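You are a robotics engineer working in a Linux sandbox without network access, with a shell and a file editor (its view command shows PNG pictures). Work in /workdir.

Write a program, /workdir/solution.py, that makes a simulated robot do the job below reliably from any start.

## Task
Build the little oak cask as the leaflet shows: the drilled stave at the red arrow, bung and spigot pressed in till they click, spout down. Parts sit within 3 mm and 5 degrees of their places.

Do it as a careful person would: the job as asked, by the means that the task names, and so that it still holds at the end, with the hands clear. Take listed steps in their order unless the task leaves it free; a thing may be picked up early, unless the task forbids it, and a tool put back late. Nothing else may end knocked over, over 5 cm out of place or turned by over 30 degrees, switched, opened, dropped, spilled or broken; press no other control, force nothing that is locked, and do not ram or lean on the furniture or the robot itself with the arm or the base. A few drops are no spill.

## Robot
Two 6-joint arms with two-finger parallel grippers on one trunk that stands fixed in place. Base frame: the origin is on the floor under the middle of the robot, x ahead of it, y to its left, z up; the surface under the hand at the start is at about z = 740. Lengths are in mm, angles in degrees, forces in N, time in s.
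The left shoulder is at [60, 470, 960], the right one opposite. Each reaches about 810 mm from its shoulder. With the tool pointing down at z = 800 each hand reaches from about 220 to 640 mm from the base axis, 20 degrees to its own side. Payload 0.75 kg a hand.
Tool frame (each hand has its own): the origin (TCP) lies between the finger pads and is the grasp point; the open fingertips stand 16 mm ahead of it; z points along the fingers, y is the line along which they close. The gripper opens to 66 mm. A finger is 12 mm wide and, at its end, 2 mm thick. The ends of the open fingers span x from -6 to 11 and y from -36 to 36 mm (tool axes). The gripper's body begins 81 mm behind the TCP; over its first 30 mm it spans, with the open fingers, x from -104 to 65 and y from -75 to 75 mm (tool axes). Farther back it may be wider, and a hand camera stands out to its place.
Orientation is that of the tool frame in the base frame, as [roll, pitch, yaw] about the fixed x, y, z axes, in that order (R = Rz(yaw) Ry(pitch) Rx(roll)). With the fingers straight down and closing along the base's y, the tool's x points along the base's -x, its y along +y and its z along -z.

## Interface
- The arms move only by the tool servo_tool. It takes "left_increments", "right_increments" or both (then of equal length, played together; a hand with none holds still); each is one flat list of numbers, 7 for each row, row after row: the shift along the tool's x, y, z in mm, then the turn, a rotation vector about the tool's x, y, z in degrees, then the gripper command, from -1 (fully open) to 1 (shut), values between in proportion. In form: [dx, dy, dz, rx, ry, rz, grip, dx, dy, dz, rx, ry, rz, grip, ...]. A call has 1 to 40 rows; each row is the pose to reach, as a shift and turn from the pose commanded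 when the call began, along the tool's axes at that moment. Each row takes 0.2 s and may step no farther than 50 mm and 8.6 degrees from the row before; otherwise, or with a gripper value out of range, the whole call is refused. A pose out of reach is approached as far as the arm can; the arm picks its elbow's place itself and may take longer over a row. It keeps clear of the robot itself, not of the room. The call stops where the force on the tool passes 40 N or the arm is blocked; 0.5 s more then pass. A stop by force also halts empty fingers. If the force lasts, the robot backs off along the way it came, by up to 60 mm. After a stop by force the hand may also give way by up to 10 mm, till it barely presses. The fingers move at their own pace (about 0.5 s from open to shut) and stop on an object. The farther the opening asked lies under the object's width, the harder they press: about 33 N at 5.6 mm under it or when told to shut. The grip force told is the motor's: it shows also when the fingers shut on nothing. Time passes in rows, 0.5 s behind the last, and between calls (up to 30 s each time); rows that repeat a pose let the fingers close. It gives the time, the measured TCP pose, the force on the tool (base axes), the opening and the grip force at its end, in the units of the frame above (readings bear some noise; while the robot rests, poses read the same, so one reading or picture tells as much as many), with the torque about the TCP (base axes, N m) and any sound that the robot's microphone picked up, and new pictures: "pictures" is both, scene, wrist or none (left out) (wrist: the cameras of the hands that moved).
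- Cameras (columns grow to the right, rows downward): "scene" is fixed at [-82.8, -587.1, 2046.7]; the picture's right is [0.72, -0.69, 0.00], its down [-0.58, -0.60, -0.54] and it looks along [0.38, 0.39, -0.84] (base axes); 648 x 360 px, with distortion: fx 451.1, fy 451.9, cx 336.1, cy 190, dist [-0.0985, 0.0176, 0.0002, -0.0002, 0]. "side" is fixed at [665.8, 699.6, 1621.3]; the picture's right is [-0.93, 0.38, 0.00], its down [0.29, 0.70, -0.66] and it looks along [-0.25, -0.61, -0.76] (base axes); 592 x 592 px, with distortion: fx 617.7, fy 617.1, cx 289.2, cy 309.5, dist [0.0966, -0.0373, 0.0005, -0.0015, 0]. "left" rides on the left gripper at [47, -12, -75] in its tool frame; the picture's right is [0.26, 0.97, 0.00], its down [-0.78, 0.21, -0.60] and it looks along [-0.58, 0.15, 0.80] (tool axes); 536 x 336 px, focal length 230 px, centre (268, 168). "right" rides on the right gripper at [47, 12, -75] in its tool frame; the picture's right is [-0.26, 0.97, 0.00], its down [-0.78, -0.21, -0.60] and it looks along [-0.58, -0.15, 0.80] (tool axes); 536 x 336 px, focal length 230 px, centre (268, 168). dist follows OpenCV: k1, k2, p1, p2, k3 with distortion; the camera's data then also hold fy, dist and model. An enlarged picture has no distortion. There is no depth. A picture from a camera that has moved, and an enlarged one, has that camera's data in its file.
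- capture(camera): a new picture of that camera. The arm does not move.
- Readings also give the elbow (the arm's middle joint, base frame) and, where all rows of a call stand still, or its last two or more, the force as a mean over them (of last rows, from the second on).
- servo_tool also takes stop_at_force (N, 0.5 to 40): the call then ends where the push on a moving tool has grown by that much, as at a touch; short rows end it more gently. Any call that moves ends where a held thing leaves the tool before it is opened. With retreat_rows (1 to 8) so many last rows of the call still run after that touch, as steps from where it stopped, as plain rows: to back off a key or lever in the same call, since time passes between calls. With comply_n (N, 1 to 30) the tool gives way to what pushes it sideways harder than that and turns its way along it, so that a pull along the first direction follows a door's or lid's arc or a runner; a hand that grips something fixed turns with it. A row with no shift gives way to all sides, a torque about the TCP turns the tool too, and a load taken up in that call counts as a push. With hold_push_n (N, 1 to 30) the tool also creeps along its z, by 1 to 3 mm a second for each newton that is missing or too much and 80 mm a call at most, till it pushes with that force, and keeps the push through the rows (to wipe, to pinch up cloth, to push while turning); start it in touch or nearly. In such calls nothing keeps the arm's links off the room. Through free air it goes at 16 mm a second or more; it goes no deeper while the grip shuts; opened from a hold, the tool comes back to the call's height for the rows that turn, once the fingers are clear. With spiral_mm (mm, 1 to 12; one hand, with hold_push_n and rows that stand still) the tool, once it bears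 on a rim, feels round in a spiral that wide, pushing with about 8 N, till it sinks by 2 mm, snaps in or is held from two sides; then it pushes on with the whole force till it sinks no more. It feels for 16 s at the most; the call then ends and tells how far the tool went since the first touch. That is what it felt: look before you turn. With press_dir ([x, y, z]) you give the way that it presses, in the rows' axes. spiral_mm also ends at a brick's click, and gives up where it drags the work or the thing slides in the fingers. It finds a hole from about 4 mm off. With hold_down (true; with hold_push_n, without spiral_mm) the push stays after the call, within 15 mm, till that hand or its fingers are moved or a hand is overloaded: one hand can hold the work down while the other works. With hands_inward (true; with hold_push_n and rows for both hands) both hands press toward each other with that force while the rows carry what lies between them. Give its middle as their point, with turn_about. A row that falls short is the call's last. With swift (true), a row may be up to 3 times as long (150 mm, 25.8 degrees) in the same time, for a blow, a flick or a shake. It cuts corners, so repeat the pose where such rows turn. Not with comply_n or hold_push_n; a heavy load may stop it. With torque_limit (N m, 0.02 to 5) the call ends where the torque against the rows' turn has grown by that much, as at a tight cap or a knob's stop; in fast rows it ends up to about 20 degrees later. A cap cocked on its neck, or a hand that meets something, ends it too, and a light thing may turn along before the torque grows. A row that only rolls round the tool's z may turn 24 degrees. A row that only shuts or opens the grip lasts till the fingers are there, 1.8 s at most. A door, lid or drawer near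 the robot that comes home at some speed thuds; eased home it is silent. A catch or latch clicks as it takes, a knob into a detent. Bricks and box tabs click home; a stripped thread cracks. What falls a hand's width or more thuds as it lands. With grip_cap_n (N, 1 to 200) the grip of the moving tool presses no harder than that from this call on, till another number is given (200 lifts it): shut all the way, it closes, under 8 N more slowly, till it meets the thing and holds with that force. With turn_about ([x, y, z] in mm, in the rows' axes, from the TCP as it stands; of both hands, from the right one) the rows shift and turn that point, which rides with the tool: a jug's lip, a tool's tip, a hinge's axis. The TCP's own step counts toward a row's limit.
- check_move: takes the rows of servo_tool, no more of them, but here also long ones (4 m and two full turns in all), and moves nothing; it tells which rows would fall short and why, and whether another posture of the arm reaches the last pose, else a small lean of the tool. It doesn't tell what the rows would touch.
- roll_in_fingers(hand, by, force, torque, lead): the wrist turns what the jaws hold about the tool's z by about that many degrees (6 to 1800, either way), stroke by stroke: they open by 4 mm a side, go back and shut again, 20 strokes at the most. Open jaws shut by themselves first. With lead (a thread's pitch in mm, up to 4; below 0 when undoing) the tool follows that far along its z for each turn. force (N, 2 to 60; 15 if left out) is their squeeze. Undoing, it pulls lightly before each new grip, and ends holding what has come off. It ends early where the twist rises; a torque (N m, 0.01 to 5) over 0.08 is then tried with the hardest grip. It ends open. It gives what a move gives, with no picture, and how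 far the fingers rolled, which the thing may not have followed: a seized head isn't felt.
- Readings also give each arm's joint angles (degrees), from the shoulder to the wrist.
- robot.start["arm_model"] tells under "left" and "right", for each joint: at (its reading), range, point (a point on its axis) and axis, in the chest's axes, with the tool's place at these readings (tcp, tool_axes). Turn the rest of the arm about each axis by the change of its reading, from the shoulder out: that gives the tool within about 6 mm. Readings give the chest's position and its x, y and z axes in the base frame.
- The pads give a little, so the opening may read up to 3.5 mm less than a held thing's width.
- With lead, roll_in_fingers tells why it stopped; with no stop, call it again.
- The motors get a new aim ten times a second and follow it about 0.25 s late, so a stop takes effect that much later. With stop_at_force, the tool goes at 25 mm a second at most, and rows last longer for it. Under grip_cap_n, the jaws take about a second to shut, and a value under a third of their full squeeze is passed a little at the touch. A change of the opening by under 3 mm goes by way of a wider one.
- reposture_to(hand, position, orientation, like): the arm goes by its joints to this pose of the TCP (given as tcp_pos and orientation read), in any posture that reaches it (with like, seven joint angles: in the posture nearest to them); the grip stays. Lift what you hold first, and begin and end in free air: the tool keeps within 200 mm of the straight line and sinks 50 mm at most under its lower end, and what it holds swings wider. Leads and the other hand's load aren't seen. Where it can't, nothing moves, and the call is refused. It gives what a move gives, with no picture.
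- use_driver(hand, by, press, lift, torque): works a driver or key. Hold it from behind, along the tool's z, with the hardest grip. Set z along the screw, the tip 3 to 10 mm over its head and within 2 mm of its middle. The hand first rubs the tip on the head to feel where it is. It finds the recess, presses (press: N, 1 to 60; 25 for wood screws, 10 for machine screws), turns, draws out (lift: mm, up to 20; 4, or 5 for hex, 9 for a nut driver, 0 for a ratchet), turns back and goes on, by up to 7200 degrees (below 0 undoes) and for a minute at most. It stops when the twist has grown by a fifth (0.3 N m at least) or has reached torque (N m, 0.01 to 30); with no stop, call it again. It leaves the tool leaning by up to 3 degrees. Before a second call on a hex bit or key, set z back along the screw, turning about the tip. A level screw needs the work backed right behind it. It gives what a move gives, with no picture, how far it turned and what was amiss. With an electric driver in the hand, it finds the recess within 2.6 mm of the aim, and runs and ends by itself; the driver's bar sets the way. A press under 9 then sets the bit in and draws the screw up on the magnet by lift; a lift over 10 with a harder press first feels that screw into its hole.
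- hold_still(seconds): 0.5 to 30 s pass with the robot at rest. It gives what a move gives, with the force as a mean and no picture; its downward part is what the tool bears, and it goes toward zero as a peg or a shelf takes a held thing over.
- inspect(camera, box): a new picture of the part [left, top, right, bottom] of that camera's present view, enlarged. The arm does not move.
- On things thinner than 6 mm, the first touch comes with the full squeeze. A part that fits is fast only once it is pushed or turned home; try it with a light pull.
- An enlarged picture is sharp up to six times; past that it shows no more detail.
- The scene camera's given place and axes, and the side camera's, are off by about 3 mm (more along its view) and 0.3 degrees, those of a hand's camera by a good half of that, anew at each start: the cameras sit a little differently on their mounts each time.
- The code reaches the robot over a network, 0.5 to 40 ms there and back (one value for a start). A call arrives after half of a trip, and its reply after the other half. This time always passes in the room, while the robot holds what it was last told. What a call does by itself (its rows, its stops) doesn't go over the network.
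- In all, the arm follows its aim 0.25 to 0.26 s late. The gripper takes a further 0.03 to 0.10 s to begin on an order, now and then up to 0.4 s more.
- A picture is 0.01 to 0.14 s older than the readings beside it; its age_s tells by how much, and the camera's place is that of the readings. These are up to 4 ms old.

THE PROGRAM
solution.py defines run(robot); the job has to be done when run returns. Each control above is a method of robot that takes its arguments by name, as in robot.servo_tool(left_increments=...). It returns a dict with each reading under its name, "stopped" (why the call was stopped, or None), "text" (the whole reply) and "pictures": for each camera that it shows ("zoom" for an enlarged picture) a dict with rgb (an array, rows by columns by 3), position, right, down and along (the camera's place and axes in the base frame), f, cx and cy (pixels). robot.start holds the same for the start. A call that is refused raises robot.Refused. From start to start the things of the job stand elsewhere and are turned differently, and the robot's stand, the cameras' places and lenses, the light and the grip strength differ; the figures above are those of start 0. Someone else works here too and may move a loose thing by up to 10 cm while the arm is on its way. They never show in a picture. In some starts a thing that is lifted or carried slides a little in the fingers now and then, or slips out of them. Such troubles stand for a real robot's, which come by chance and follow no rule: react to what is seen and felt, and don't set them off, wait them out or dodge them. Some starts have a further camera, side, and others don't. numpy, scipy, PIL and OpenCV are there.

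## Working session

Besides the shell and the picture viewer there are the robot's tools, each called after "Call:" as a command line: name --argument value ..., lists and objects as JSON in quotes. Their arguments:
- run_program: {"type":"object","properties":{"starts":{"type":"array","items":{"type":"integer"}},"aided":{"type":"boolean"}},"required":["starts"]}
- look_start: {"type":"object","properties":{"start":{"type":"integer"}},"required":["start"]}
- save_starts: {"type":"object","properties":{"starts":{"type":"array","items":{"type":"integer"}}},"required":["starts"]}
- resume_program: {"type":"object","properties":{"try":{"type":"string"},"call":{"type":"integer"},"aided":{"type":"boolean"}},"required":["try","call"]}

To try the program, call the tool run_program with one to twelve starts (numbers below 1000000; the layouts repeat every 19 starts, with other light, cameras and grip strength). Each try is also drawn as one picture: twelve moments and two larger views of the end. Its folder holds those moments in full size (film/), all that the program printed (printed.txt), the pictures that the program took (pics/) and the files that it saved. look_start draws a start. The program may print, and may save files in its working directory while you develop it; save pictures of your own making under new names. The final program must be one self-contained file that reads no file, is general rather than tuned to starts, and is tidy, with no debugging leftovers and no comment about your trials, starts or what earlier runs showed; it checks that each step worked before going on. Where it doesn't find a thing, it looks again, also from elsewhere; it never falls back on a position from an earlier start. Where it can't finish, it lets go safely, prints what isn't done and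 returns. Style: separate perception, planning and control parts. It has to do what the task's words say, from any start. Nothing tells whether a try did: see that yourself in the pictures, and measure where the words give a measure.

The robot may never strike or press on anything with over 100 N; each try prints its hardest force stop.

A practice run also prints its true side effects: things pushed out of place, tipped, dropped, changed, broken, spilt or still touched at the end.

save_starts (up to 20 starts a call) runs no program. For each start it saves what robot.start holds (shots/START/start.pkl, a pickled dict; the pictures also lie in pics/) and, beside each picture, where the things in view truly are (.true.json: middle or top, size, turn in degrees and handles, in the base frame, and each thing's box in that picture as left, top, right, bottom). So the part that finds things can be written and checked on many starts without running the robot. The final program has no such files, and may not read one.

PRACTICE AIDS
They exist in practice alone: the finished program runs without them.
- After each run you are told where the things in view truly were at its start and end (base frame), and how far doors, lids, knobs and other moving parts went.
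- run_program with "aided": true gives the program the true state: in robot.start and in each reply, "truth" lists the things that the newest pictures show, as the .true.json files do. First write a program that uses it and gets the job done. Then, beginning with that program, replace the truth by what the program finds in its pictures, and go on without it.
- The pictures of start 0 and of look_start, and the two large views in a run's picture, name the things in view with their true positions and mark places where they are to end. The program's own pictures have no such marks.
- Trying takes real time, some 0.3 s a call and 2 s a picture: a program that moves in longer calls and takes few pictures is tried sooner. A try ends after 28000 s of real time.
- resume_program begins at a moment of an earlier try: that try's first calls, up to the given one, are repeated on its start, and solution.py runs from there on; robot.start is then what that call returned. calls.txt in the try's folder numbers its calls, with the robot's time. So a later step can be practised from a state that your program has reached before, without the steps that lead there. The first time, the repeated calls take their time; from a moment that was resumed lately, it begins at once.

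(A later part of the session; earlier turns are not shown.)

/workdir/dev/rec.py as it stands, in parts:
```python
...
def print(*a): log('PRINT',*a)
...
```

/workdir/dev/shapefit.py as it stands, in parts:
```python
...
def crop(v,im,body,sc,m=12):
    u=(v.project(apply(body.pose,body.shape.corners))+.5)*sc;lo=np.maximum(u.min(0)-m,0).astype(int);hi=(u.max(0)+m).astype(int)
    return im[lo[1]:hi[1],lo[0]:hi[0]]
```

Call:
run_program --starts '[110,111,112,113]'

```text
start 110: the program ran to its end; ended at 1881 s after 1084 calls; force stops 0; side effects: none; picture: runs/035_start110/film.png
truly, at the start (base frame, mm): tap stave middle [497.0, 220.0, 836.0], turned -90.0 degrees; oak stave middle [547.0, 237.0, 758.0], turned 10.0 degrees; oak stave middle [605.0, 434.0, 756.0], turned -89.0 degrees; oak stave middle [653.0, 431.0, 775.0], turned -11.0 degrees; oak stave middle [602.0, 274.0, 836.0], turned -90.0 degrees; oak stave middle [674.0, 257.0, 756.0], turned 170.0 degrees; oak stave middle [602.0, 166.0, 836.0], turned -90.0 degrees; oak stave middle [584.0, 434.0, 772.0], turned -39.0 degrees; oak stave middle [449.0, 320.0, 756.0], turned 179.0 degrees; oak stave middle [599.0, 337.0, 776.0], turned -94.0 degrees; iron hoop middle [661.0, -283.0, 760.0], turned -7.0 degrees; steel hoop middle [451.0, -150.0, 758.0], turned -90.0 degrees; brass hoop middle [451.0, -350.0, 758.0], turned 73.0 degrees; charred stick middle [408.0, 273.0, 813.0], turned -90.0 degrees; cask lid middle [601.0, -145.0, 766.0], turned -90.0 degrees; cork bung middle [408.0, 217.0, 771.0], turned -90.0 degrees
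truly, at the end (base frame, mm): tap stave middle [514.0, 31.0, 858.0], turned -91.0 degrees; oak stave middle [552.0, -20.0, 858.0], turned -19.0 degrees; oak stave middle [551.0, 81.0, 858.0], turned -163.0 degrees; oak stave middle [585.0, 81.0, 858.0], turned 161.0 degrees; oak stave middle [612.0, 61.0, 858.0], turned 126.0 degrees; oak stave middle [525.0, -1.0, 858.0], turned -54.0 degrees; oak stave middle [622.0, 30.0, 858.0], turned 89.0 degrees; oak stave middle [584.0, -20.0, 858.0], turned 17.0 degrees; oak stave middle [525.0, 62.0, 858.0], turned -127.0 degrees; oak stave middle [611.0, -1.0, 858.0], turned 54.0 degrees; iron hoop middle [568.0, 30.0, 818.0], turned 68.0 degrees; steel hoop middle [568.0, 30.0, 872.0], turned -125.0 degrees; brass hoop middle [568.0, 30.0, 922.0], turned 46.0 degrees; charred stick middle [568.0, 31.0, 835.0], turned 6.0 degrees; cask lid middle [569.0, 30.0, 948.0], turned -112.0 degrees; cork bung middle [569.0, 30.0, 964.0], turned -91.0 degrees
Setback: the stave has slipped out.
Setback: the stave has slipped out.
Setback: no way for the right arm.
Setback: the stave has slid in the fingers.
Setback: the stave has slid in the fingers.
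The cask is built.

start 111: the program ran to its end; ended at 1906 s after 1117 calls; force stops 0; side effects: none; picture: runs/035_start111/film.png
truly, at the start (base frame, mm): tap stave middle [447.0, 220.0, 836.0], turned -90.0 degrees; oak stave middle [578.0, 124.0, 767.0], turned -94.0 degrees; oak stave middle [701.0, 443.0, 746.0], turned 141.0 degrees; oak stave middle [741.0, 376.0, 749.0], turned -60.0 degrees; oak stave middle [630.0, 353.0, 758.0], turned 4.0 degrees; oak stave middle [552.0, 220.0, 836.0], turned -90.0 degrees; oak stave middle [703.0, 175.0, 806.0], turned 103.0 degrees; oak stave middle [280.0, 402.0, 749.0], turned 128.0 degrees; oak stave middle [501.0, 315.0, 756.0], turned -167.0 degrees; oak stave middle [548.0, 260.0, 777.0], turned -76.0 degrees; iron hoop middle [580.0, -310.0, 760.0], turned -87.0 degrees; steel hoop middle [401.0, -150.0, 758.0], turned -90.0 degrees; brass hoop middle [356.0, -374.0, 755.0], turned 174.0 degrees; charred stick middle [358.0, 273.0, 813.0], turned -90.0 degrees; cask lid middle [551.0, -145.0, 766.0], turned -90.0 degrees; cork bung middle [325.0, 166.0, 764.0], turned -1.0 degrees
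truly, at the end (base frame, mm): tap stave middle [465.0, 30.0, 858.0], turned -90.0 degrees; oak stave middle [535.0, 81.0, 858.0], turned 161.0 degrees; oak stave middle [475.0, 62.0, 858.0], turned -127.0 degrees; oak stave middle [502.0, 81.0, 858.0], turned -163.0 degrees; oak stave middle [475.0, -2.0, 858.0], turned -55.0 degrees; oak stave middle [572.0, 30.0, 858.0], turned 89.0 degrees; oak stave middle [562.0, 61.0, 858.0], turned 126.0 degrees; oak stave middle [535.0, -20.0, 858.0], turned 17.0 degrees; oak stave middle [502.0, -21.0, 858.0], turned -19.0 degrees; oak stave middle [561.0, -1.0, 858.0], turned 54.0 degrees; iron hoop middle [518.0, 30.0, 818.0], turned -104.0 degrees; steel hoop middle [518.0, 30.0, 872.0], turned 30.0 degrees; brass hoop middle [518.0, 30.0, 922.0], turned 79.0 degrees; charred stick middle [518.0, 29.0, 835.0], turned -24.0 degrees; cask lid middle [519.0, 31.0, 948.0], turned -118.0 degrees; cork bung middle [519.0, 31.0, 964.0], turned -44.0 degrees
Setback: the stave isn't to be seen.
Setback: the stave has shifted.
Setback: the stave has slipped out.
Setback: the stave has slipped out.
Setback: no bung is to be seen.
The cask is built.

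start 112: the program ran to its end; ended at 2214 s after 1173 calls; force stops 0; side effects: cask tap on the floor; picture: runs/035_start112/film.png
truly, at the start (base frame, mm): tap stave middle [447.0, 170.0, 836.0], turned -90.0 degrees; oak stave middle [447.0, 116.0, 836.0], turned -90.0 degrees; oak stave middle [683.0, 352.0, 754.0], turned -91.0 degrees; oak stave middle [592.0, 320.0, 767.0], turned 72.0 degrees; oak stave middle [427.0, 227.0, 778.0], turned 63.0 degrees; oak stave middle [583.0, 243.0, 773.0], turned 61.0 degrees; oak stave middle [578.0, 149.0, 775.0], turned -94.0 degrees; oak stave middle [399.0, 355.0, 766.0], turned -165.0 degrees; oak stave middle [447.0, 278.0, 836.0], turned -90.0 degrees; oak stave middle [408.0, 234.0, 756.0], turned 1.0 degrees; iron hoop middle [577.0, -340.0, 760.0], turned -177.0 degrees; steel hoop middle [401.0, -200.0, 758.0], turned -90.0 degrees; brass hoop middle [357.0, -361.0, 758.0], turned 125.0 degrees; charred stick middle [358.0, 223.0, 813.0], turned -90.0 degrees; cask lid middle [543.0, -179.0, 766.0], turned -12.0 degrees; cork bung middle [364.0, 122.0, 762.0], turned -160.0 degrees
truly, at the end (base frame, mm): tap stave middle [464.0, -20.0, 858.0], turned -91.0 degrees; oak stave middle [571.0, -20.0, 858.0], turned 91.0 degrees; oak stave middle [475.0, 12.0, 858.0], turned -126.0 degrees; oak stave middle [534.0, -71.0, 858.0], turned 17.0 degrees; oak stave middle [561.0, -51.0, 858.0], turned 55.0 degrees; oak stave middle [535.0, 31.0, 858.0], turned 162.0 degrees; oak stave middle [501.0, -71.0, 858.0], turned -19.0 degrees; oak stave middle [502.0, 31.0, 858.0], turned -162.0 degrees; oak stave middle [561.0, 11.0, 858.0], turned 127.0 degrees; oak stave middle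 [475.0, -51.0, 858.0], turned -54.0 degrees; iron hoop middle [518.0, -20.0, 818.0], turned -105.0 degrees; steel hoop middle [518.0, -20.0, 872.0], turned -79.0 degrees; brass hoop middle [518.0, -20.0, 922.0], turned 166.0 degrees; charred stick middle [518.0, -20.0, 835.0], turned -149.0 degrees; cask lid middle [518.0, -19.0, 948.0], turned -19.0 degrees; cork bung middle [518.0, -19.0, 964.0], turned -138.0 degrees
Setback: the stave has slipped out.
Setback: the right arm was stopped on its way.
Setback: the spigot isn't where it was.
Setback: no spigot is to be seen.
Setback: no spigot is to be seen.
Setback: no spigot is to be seen.
Setback: no spigot is to be seen.
Setback: no spigot is to be seen.
Setback: no spigot is to be seen.
Setback: no spigot is to be seen.
Setback: no spigot is to be seen.
Setback: no spigot is to be seen.
Setback: no spigot is to be seen.
Setback: no spigot is to be seen.
Setback: no spigot is to be seen.
Not done: spigot not in place.

start 113: the program ran to its end; ended at 1598 s after 932 calls; force stops 0; side effects: none; picture: runs/035_start113/film.png
truly, at the start (base frame, mm): tap stave middle [447.0, 170.0, 836.0], turned -90.0 degrees; oak stave middle [447.0, 116.0, 836.0], turned -90.0 degrees; oak stave middle [597.0, 283.0, 766.0], turned 104.0 degrees; oak stave middle [707.0, 282.0, 749.0], turned -54.0 degrees; oak stave middle [500.0, 279.0, 758.0], turned 8.0 degrees; oak stave middle [680.0, 156.0, 795.0], turned 84.0 degrees; oak stave middle [598.0, 104.0, 765.0], turned -81.0 degrees; oak stave middle [463.0, 409.0, 746.0], turned -90.0 degrees; oak stave middle [447.0, 278.0, 836.0], turned -90.0 degrees; oak stave middle [447.0, 224.0, 836.0], turned -90.0 degrees; iron hoop middle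 [540.0, -413.0, 760.0], turned 91.0 degrees; steel hoop middle [380.0, -208.0, 758.0], turned -3.0 degrees; brass hoop middle [401.0, -350.0, 758.0], turned -90.0 degrees; charred stick middle [358.0, 223.0, 813.0], turned -90.0 degrees; cask lid middle [571.0, -236.0, 766.0], turned -74.0 degrees; cork bung middle [401.0, 153.0, 763.0], turned -121.0 degrees
truly, at the end (base frame, mm): tap stave middle [465.0, -20.0, 858.0], turned -90.0 degrees; oak stave middle [572.0, -20.0, 858.0], turned 90.0 degrees; oak stave middle [535.0, -71.0, 858.0], turned 19.0 degrees; oak stave middle [475.0, -52.0, 858.0], turned -54.0 degrees; oak stave middle [502.0, -71.0, 858.0], turned -18.0 degrees; oak stave middle [535.0, 31.0, 858.0], turned 161.0 degrees; oak stave middle [502.0, 30.0, 858.0], turned -162.0 degrees; oak stave middle [475.0, 12.0, 858.0], turned -126.0 degrees; oak stave middle [562.0, -51.0, 858.0], turned 54.0 degrees; oak stave middle [562.0, 11.0, 858.0], turned 125.0 degrees; iron hoop middle [518.0, -21.0, 818.0], turned -105.0 degrees; steel hoop middle [518.0, -20.0, 872.0], turned -176.0 degrees; brass hoop middle [518.0, -20.0, 922.0], turned 113.0 degrees; charred stick middle [518.0, -20.0, 835.0], turned 150.0 degrees; cask lid middle [518.0, -21.0, 948.0], turned -33.0 degrees; cork bung middle [518.0, -21.0, 964.0], turned 112.0 degrees
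Setback: the brass hoop has slipped out.
Setback: the lid has shifted.
The cask is built.
```

```bash
cd /workdir && cat tmp/sheet.py; cat tmp/spig.py; ls runs/035_start112/pics | wc -l; ls runs/035_start112/pics | tail -3; grep -n -i "stop\|block\|thud\|click" runs/035_start112/calls.txt | tail -20; sed -n '880,1000p' runs/035_start112/calls.txt | cut -c1-150
```

```text
import sys,glob,os
from PIL import Image,ImageDraw
run,a,b,step=sys.argv[1],*map(int,sys.argv[2:5]);W=int(sys.argv[5]) if len(sys.argv)>5 else 200
T={int(l.split()[0]):l.split()[1] for l in open(f'runs/{run}/calls.txt') if l.split() and l.split()[0].isdigit()}
F=sorted([(int(os.path.basename(f).split('_')[0]),f) for f in glob.glob(f'runs/{run}/pics/*.png')]);F=[x for x in F if a<=x[0]<=b][::step]
n=1600//W;H=W*336//536;im=Image.new('RGB',(n*W,H*((len(F)+n-1)//n)));D=ImageDraw.Draw(im)
for k,(c,f) in enumerate(F):
    im.paste(Image.open(f).resize((W,H)),(k%n*W,k//n*H));D.text((k%n*W+2,k//n*H),f'{os.path.basename(f)[:-4]} {T.get(c)}','yellow')
im.save('tmp/m.png');print(len(F))
import glob,os,sys
from PIL import Image,ImageDraw
R=sys.argv[1:]
im=Image.new('RGB',(1600,(len(R)+1)//2*250));D=ImageDraw.Draw(im)
for k,r in enumerate(R):
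    F=sorted([(int(os.path.basename(f).split('_')[0]),f) for f in glob.glob(f'runs/{r}/pics/*.png')])
    for j,(c,f) in enumerate(F[-2:]):
        x,y=k%2*800+j*400,k//2*250;im.paste(Image.open(f).resize((400,250)),(x,y));D.text((x+3,y+3),f'{r} {c}','cyan')
im.save('tmp/m.png')
1206
998_zoom.png
999_zoom.json
999_zoom.png
880 1503.2 s servo_tool
881 1503.2 s inspect
882 1503.4 s inspect
883 1503.6 s inspect
884 1505.2 s servo_tool
885 1507.7 s servo_tool
886 1507.8 s inspect
887 1507.9 s inspect
888 1508.0 s inspect
889 1508.0 s inspect
890 1513.4 s servo_tool
891 1513.4 s capture
892 1513.5 s inspect
893 1518.8 s servo_tool
894 1522.6 s servo_tool
895 1522.6 s capture
896 1524.6 s servo_tool
897 1524.7 s capture
898 1526.5 s servo_tool
899 1527.6 s servo_tool
900 1529.0 s servo_tool
901 1530.3 s servo_tool
902 1531.6 s servo_tool
903 1533.0 s servo_tool
904 1534.9 s servo_tool
905 1535.0 s capture
906 1540.0 s servo_tool
907 1545.8 s servo_tool
908 1545.8 s capture
909 1545.9 s inspect
910 1550.8 s servo_tool
911 1550.9 s capture
912 1551.4 s inspect
913 1553.9 s servo_tool
914 1553.9 s inspect
915 1554.1 s inspect
916 1556.5 s servo_tool
917 1556.5 s inspect
918 1556.7 s inspect
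919 1558.1 s servo_tool
920 1559.3 s servo_tool
921 1559.3 s inspect
922 1559.5 s inspect
923 1561.2 s servo_tool
924 1562.5 s servo_tool
925 1564.5 s servo_tool
926 1564.5 s inspect
927 1564.7 s inspect
928 1564.9 s inspect
929 1566.1 s servo_tool
930 1566.1 s inspect
931 1566.3 s inspect
932 1566.4 s inspect
933 1567.8 s servo_tool
934 1567.9 s inspect
935 1568.1 s inspect
936 1568.2 s inspect
937 1569.4 s servo_tool
938 1569.5 s inspect
939 1569.7 s inspect
940 1569.8 s inspect
941 1571.2 s servo_tool
942 1571.3 s inspect
943 1571.5 s inspect
944 1571.6 s inspect
945 1572.8 s servo_tool
946 1572.9 s inspect
947 1573.1 s inspect
948 1573.2 s inspect
949 1574.4 s servo_tool
950 1574.4 s inspect
951 1574.6 s inspect
952 1574.7 s inspect
953 1575.9 s servo_tool
954 1577.3 s servo_tool
955 1579.8 s servo_tool
956 1584.7 s servo_tool
957 1589.5 s servo_tool
958 1589.6 s inspect
959 1593.5 s servo_tool
960 1593.6 s inspect
961 1598.1 s servo_tool
962 1598.2 s inspect
963 1604.8 s servo_tool
964 1604.8 s inspect
965 1604.9 s inspect
966 1604.9 s inspect
967 1615.7 s servo_tool
968 1615.8 s capture
969 1615.9 s inspect
970 1619.8 s servo_tool
971 1619.8 s capture
972 1620.0 s inspect
973 1625.3 s servo_tool
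974 1625.3 s capture
975 1625.5 s inspect
976 1631.1 s servo_tool
977 1634.7 s servo_tool
978 1634.7 s capture
979 1639.2 s servo_tool
980 1639.2 s capture
981 1643.0 s servo_tool
982 1643.0 s capture
983 1650.5 s servo_tool
984 1650.5 s capture
985 1653.8 s servo_tool
986 1653.9 s capture
987 1658.5 s servo_tool
988 1658.5 s inspect
989 1658.6 s inspect
990 1667.1 s servo_tool
991 1667.1 s inspect
992 1670.8 s servo_tool
993 1670.8 s inspect
994 1675.9 s servo_tool
995 1675.9 s inspect
996 1680.3 s servo_tool
997 1680.4 s inspect
998 1687.4 s servo_tool
999 1687.4 s inspect
1000 1692.1 s servo_tool
```

View /workdir/runs/035_start112/film.png

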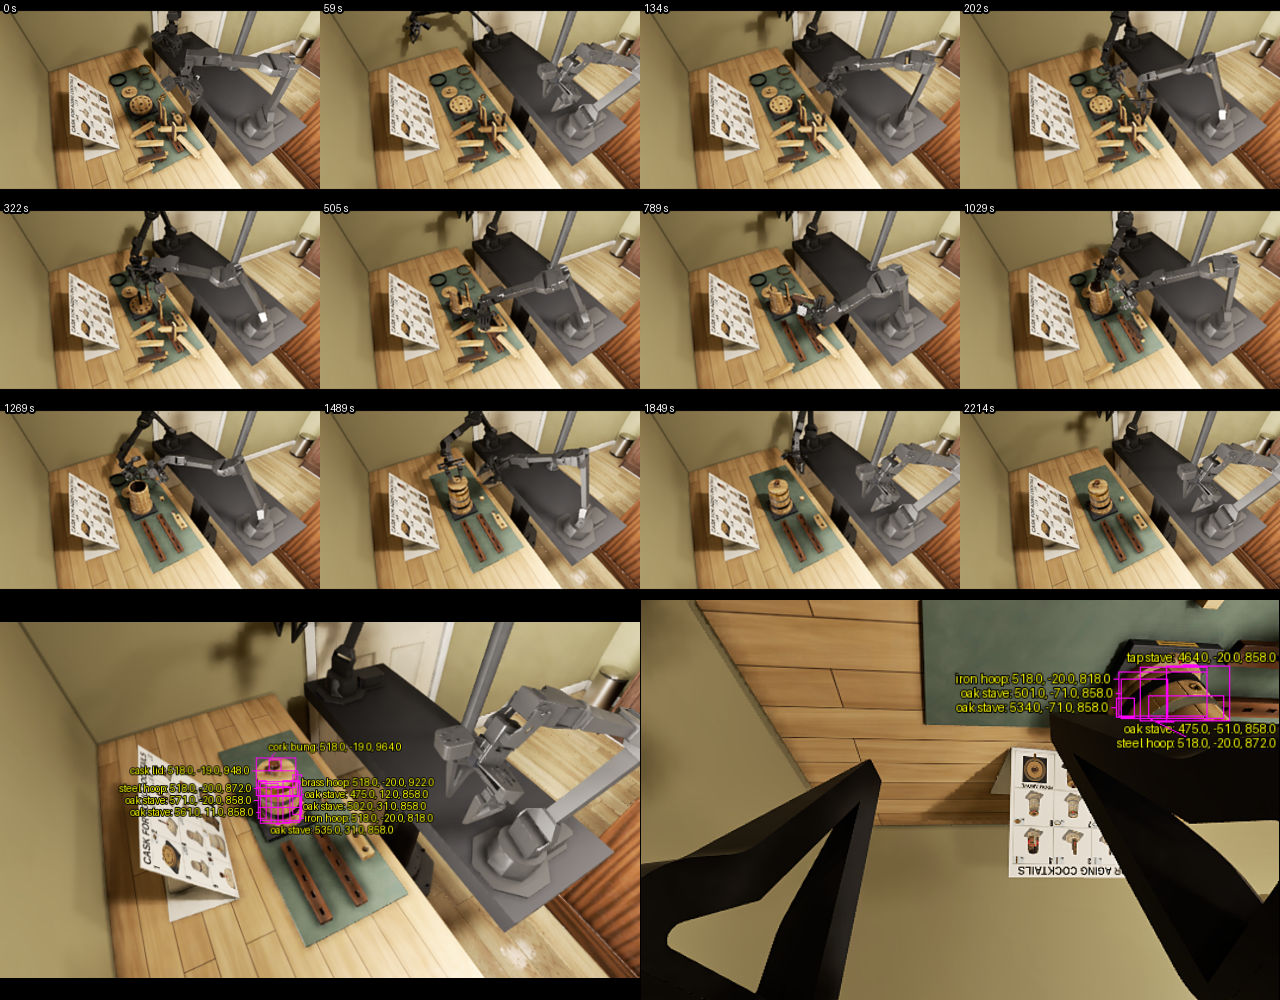

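```bash
cd /workdir && cat > tmp/rest.py <<'E'
import sys,glob,os,json,numpy as np
from PIL import Image,ImageDraw
run=sys.argv[1];P=np.array(eval(sys.argv[2]),float);a,b,N=map(int,sys.argv[3:6]);R=float(sys.argv[6]) if len(sys.argv)>6 else 70
T={int(l.split()[0]):l.split()[1] for l in open(f'runs/{run}/calls.txt') if l.split() and l.split()[0].isdigit()}
F=sorted([(int(os.path.basename(f).split('_')[0]),f) for f in glob.glob(f'runs/{run}/pics/*.json') if 'true' not in f]);out=[]
for c,f in F:
    if not a<=c<=b: continue
    j=json.load(open(f));d=P-np.array(j['position']);z=d@j['along']
    if z<50: continue
    u=j['cx']+j['f']*(d@j['right'])/z;v=j['cy']+j['f']*(d@j['down'])/z
    w,h=Image.open(f[:-4]+'png').size
    if 5<u<w-5 and 5<v<h-5: out.append((c,f,u,v,j['f']*R/z))
print(len(out));out=[out[i] for i in sorted(set(np.linspace(0,len(out)-1,N).astype(int)))]
W=160;n=10;im=Image.new('RGB',(n*W,W*((len(out)+n-1)//n)));D=ImageDraw.Draw(im)
for k,(c,f,u,v,r) in enumerate(out):
    im.paste(Image.open(f[:-4]+'png').crop((int(u-r),int(v-r),int(u+r),int(v+r))).resize((W,W)),(k%n*W,k//n*W));D.text((k%n*W+2,k//n*W),f'{os.path.basename(f)[:-5]} {T.get(c)}','yellow')
im.save('tmp/m.png')
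E
grep -n "SPIGOT_REST =" -r src/*.py; grep -n "SPIGOT_REST" src/c_kit.py | head -3; python tmp/rest.py 035_start112 "[370,-20,775]" 0 980 60
```

```text
src/c_kit.py:14:STICK_HOLDER, SPIGOT_REST = np.array([-160, 243, -36.0]), np.array([-134.4, 0, -10.1])
14:STICK_HOLDER, SPIGOT_REST = np.array([-160, 243, -36.0]), np.array([-134.4, 0, -10.1])
149
```

View /workdir/tmp/m.png

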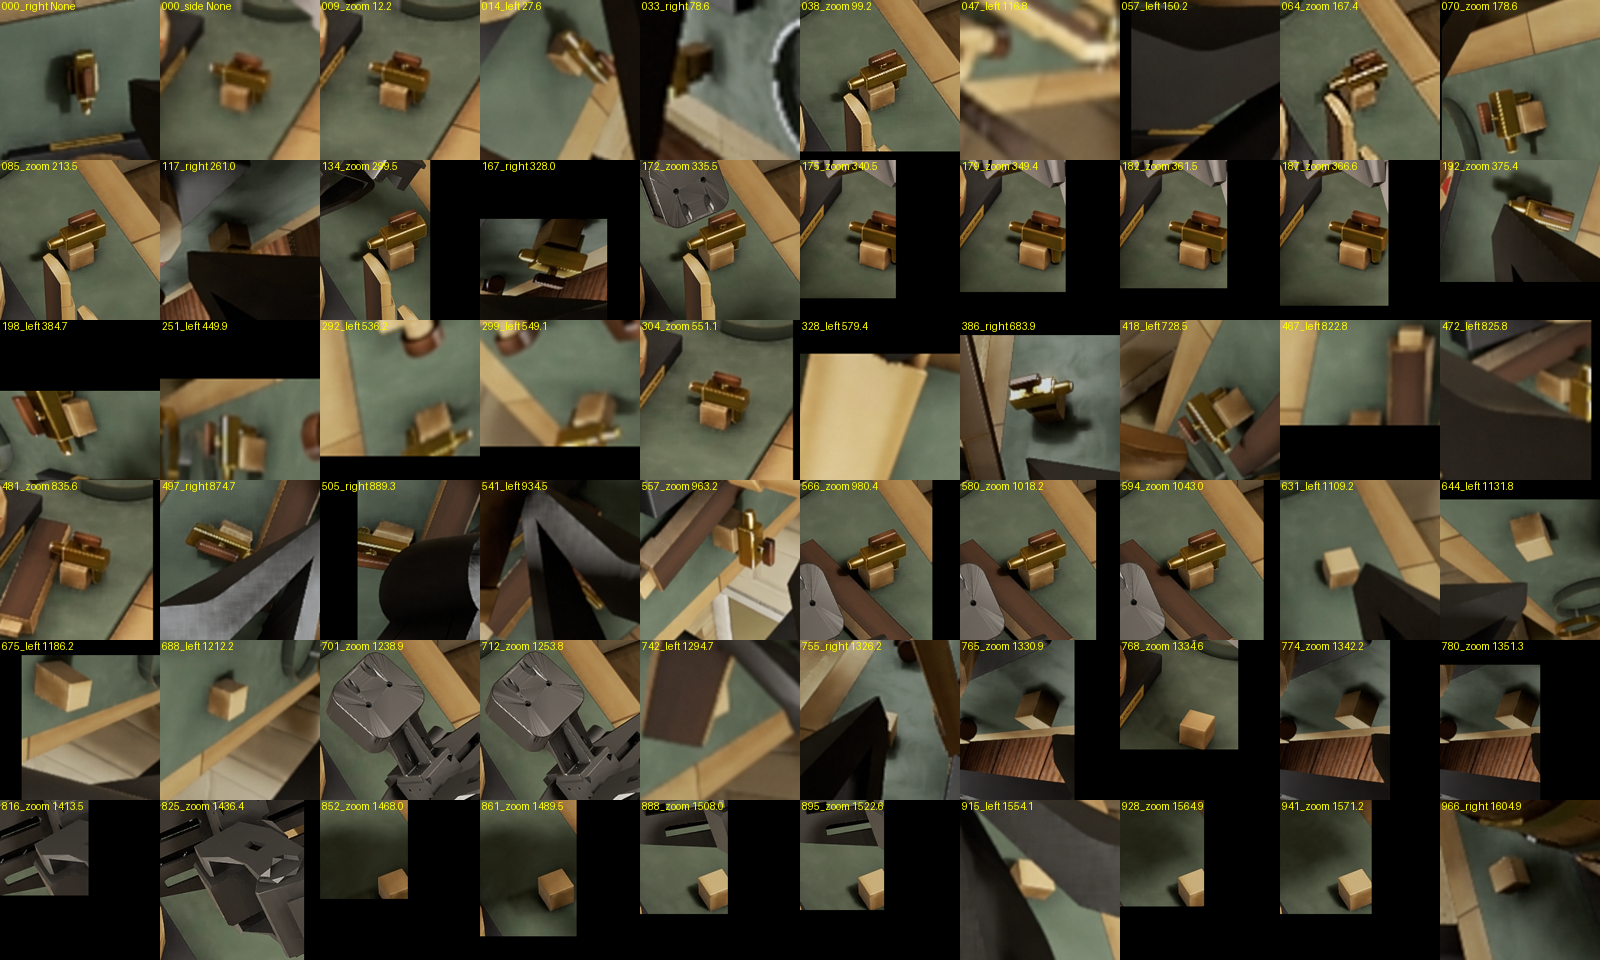

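```bash
cd /workdir && python tmp/sheet.py 035_start112 598 632 1 400; sed -n 240,420p src/g2_grips.py
```

```text
13
    def __init__(self, planner):
        self.planner, self.world = planner, planner.world
        random = np.random.default_rng(2)
        self.meetings = pose(random.uniform([310, -170, 880], [520, 170, 1080], (2000, 3)),
                             Rotation.random(2000, random).as_matrix())

    def strain_at(self, hand, *tool_poses, slack=0.0):
        """The worst strain over several stacks of tool poses; later stacks are tried where needed."""
        worst = np.where(room_to_move(backward(hand, tool_poses[0])) > -6 - slack, 0, np.inf)
        for tools in tool_poses:
            live = np.flatnonzero(np.isfinite(worst))
            if len(live):
                worst[live] = np.maximum(worst[live], strain(self.world.posture(hand, tools[live]), slack))
        return worst

    def _open_hand(self, hand, tools, widths, thing, obstacles, margins, slack=0.0):
        """For a hand that comes to or leaves these poses: the cost, its opening and its way out."""
        best = np.full(len(tools), np.inf), np.zeros(len(tools)), np.zeros((len(tools), 3))
        floor, firm = obstacles[:1], obstacles[1:]
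        back, over_floor = -tools[:, :3, 2], hand_clearance(tools, widths, floor)
        when_shut = np.minimum(np.where(over_floor < -1, 0, over_floor + 3), hand_clearance(tools, widths, firm[:1]))
        for margin in margins:
            openings = np.minimum(widths + margin, FULL_OPENING)
            inside = np.where(hand_clearance(tools, openings, floor) < -MOST_RIDING_UP, 0, when_shut)
            for bodies, leeway in ((firm, 0), ([thing], 2)):
                live = np.flatnonzero(inside > 0.8)
                inside[live] = np.minimum(inside[live], hand_clearance(tools[live], openings[live], bodies) + leeway)
            for ways in (back, unit(back + 2 * Z)):
                cost, room = np.full(len(tools), 0.08 * (margins[0] - margin) + 0.1 * (ways is not back)), inside.copy()
                for distance in (8, 20, 38, STAND_OFF):
                    live = np.flatnonzero((room > 0.8) & (cost + 0.3 * np.maximum(4 - room, 0) < best[0]))
                    moved = pose(distance * ways[live]) @ tools[live]
                    room[live] = np.min([room[live], hand_clearance(moved, openings[live], firm) - distance / 20,
                                         hand_clearance(moved, openings[live], [thing]) + 2], 0)
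                cost[live] += self.strain_at(hand, moved, slack=slack)
                cost += np.where(room > 0.8, 0.3 * np.maximum(4 - room, 0), np.inf)
                better = cost < best[0]
                for kept, new in zip(best, (cost, openings, ways)):
                    kept[better] = new[better]
        live = np.flatnonzero(np.isfinite(best[0]))
        if len(live):
            forearms = self.planner.forearms(hand, self.world.posture(hand, tools[live]))
            best[0][live[clearance(LIMB, forearms, obstacles) < 12]] = np.inf
        return best

    def is_pinned(self, thing):
        """Whether another part lies on this one."""
        others = [other for other in self.world.things if other.name in KINDS and other is not thing]
        room = clearance(thing.shape, pose(np.outer([0, 8, 16, 28, 45], Z)) @ thing.pose, others)
        return room[1:].min() < min(room[0], 0) - 2.5

    def is_borne(self, thing):
        """Whether what touches a part lies all round its middle, so that it can rest as it seems to."""
        skin = apply(thing.pose, np.vstack([solid.skin for solid in thing.shape.bulk]))
        touching = skin[np.min([body.distance(skin) for body in self.planner.room([thing])], 0) < 4]
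        return ((touching - thing.centre) @ circle(1, 0, 8).T > -10).any(0).all()

    def stands_in_a_hole(self, thing):
        return clearance(thing.shape, thing.pose[None], self.planner.room()[1:2])[0] < -4 and thing.pose[2, 2] > 0.98

    def ways_to_take(self, thing, lasts, shunned=(), most=2400):
        """Grips for a part where it lies, above all those that are among the lasts as well.

        A stave that leans on its edge tends to spring out of fingers that close on it from above and below.
        """
        poses, widths, spans, costs, families = KINDS[thing.name].first_grips
        tools, ways = thing.pose @ poses, []
        obstacles = self.planner.room([thing]) + [STAND]
        if self.stands_in_a_hole(thing):
            costs = np.where(families < 0, np.inf, costs)
        if "stave" in thing.name:
            costs = costs + 8 * (widths > EDGEWISE) * np.maximum(np.abs(tools[:, 2, 1]) - 0.62, 0)
        for place in shunned:
            costs = costs + 1.5 * (norm(apply(tools, -30 * Z) - apply(place, -30 * Z)) < 20)
        for hand in HANDS:
            own, live = np.full(len(tools), np.inf), np.flatnonzero(tools[:, 2, 2] < 0.3)
            own[live] = costs[live] + self.strain_at(hand, tools[live], pose(30 * Z) @ tools[live])
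            onward = np.where(np.isin(families, [grip.family for grip in lasts if grip.hand == hand]), 0, HAND_OVER_COST)
            found = []
            for batch in cheapest_first(own + onward, 150, most):
                found += [Grip(poses[k], widths[k], own[k] + cost, hand, families[k], opening, way_out)
                          for k, cost, opening, way_out in zip(batch, *self._open_hand(
                              hand, tools[batch], spans[batch], thing, obstacles, (18, 12, 7))) if np.isfinite(cost)]
                if len(found) > 30:
                    break
            ways += found
        return ways

    def placings(self, hand, thing, grips, seat, slack=0.0, most=120):
        """For each grip, the best way in which this hand can seat the part with it, or None.

        slack is how much of the usual margins may be given up.
        """
        spins = KINDS[thing.name].spins
        held = (spins[:, None] @ np.array([grip.pose for grip in grips])).reshape(-1, 4, 4)
        widths, costs = np.tile([(grip.width, grip.cost) for grip in grips], (len(spins), 1)).T
        obstacles = [body.grown(-slack) for body in self.planner.room([thing])] + [STAND]
        coming = [seat.at(seat.engage + 3) @ held, seat.at(seat.engage + 3, 1) @ held,
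                  seat.at(seat.engage + 20, 1) @ held]
        costs = (costs + norm(held[:, :3, 3] - seat.tip) / 250
                 + self.strain_at(hand, *coming, seat.at(seat.shorts[-1]) @ held, slack=slack))
        by_grip = costs.reshape(len(spins), -1)
        by_grip[by_grip > np.sort(by_grip, 0)[:5][-1]] = np.inf
        for tools in coming:
            live = np.flatnonzero(np.isfinite(costs))
            room = hand_clearance(tools[live], widths[live], obstacles)
            costs[live] += np.where(room < 3, np.inf, 0.08 * np.maximum(6 - room, 0))
        best = [None] * len(grips)
        for rank, short in enumerate(seat.shorts):
            live = [k for k in np.argsort(costs) if np.isfinite(costs[k]) and not best[k % len(grips)]][:most]
            found = self._open_hand(hand, seat.at(short) @ held[live], widths[live],
                                    Body("", thing.shape, seat.at(short)), obstacles, (12, 7), slack) if live else ()
            for k, cost, opening, way_out in zip(live, *found):
                cost, j = cost + costs[k] + 0.5 * rank, k % len(grips)
                if cost < (best[j].cost if best[j] else np.inf):
                    best[j] = Placing(cost, spins[k // len(grips)], short, opening, way_out)
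        return best

    def ways_to_seat(self, thing, seat):
        """The grips, one of each family, from which a hand can seat the part; if need be, with slimmer margins."""
        grips = KINDS[thing.name].grips
        for slack in SLACKS:
            ways = [replace(grip, hand=hand, cost=placing.cost) for hand in HANDS
                    for grip, placing in zip(grips, self.placings(hand, thing, grips, seat, slack)) if placing]
            if len(ways) > 1:
                break
        return ways

    def _meeting_strain(self, shape, grip):
        tools = self.meetings @ pose(-shape.centre) @ grip.pose
        joints = backward(grip.hand, tools) - self.world.state[self.world.arm_slots[grip.hand]][OFFSET]
        return strain(joints) + np.where(room_to_move(joints) > 8, 0, np.inf)

    @staticmethod
    def _room_between(giver, takers):
        """How far each taker's hand stays from the giver's, as the one comes and the other leaves."""
        tools, openings = np.array([grip.pose for grip in takers]), np.array([grip.width + 16 for grip in takers])
        return np.min([hand_clearance(tools @ pose(-b * Z), openings,
                                      hand_bodies("", giver.pose @ pose(-a * Z), giver.width + 14))
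                       for a, b in ((0, 0), (0, 30), (30, 0))], 0)

    def meeting(self, thing, giver, taker, strains):
        """The pose at which the part can pass from one grip to the other, or None."""
        planner, world = self.planner, self.world
        x, y, z = world.on_kit(self.meetings)[:, :3, 3].T
        costs = strains + z / 140 + np.maximum(TABLE_EDGE + 120 - x, 0) / 50 + np.maximum(120 - np.hypot(x, y), 0) / 80
        parts = self.meetings[[k for k in np.argsort(costs)[:30] if np.isfinite(costs[k])]] @ pose(-thing.shape.centre)
        obstacles = planner.room([thing])
        for grip, back in itertools.product((giver, taker), (0, STAND_OFF)):
            if len(parts):
                joints = world.posture(grip.hand, parts @ grip.pose @ pose(-back * Z))
                parts = parts[(room_to_move(joints) > JOINT_MARGIN) & (clearance(thing.shape, parts, obstacles) > 24)
                              & (planner.arm_clearance(grip.hand, joints, obstacles, FULL_OPENING, False) > 20)]
        for part in parts:
            giving = arm_bodies(giver.hand, *world.reach(giver.hand, world.posture(giver.hand, part @ giver.pose)), 40)
            taking = world.posture(taker.hand, part @ taker.pose @ pose(np.outer([0, -STAND_OFF], Z)))
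            if (planner.arm_clearance(taker.hand, taking, giving[3:], FULL_OPENING, False).min() > 20
                    and clearance(LIMB, planner.forearms(taker.hand, taking), giving).min() > 24):
                return part
        return None

    def _passes(self, thing, givers, takers):
        """Yield (cost, giver, taker, strains) for the pairs of grips that may meet."""
        reach = {}

        def strains_of(grip):
            if id(grip) not in reach:
                reach[id(grip)] = self._meeting_strain(thing.shape, grip)
            return reach[id(grip)]

        for giver in givers:
            others = [taker for taker in takers if taker.hand != giver.hand]
            for taker, room in zip(others, self._room_between(giver, others) if others else ()):
                if room > 12:
                    strains = strains_of(giver) + strains_of(taker)
                    count = np.isfinite(strains).sum()
                    if count:
                        yield HAND_OVER_COST + 0.08 * (FAR - room) + 1 / count + strains.min(), giver, taker, strains

    def chain(self, thing, firsts, lasts):
        """The cheapest row of grips from one of the firsts to a family of the lasts.
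```

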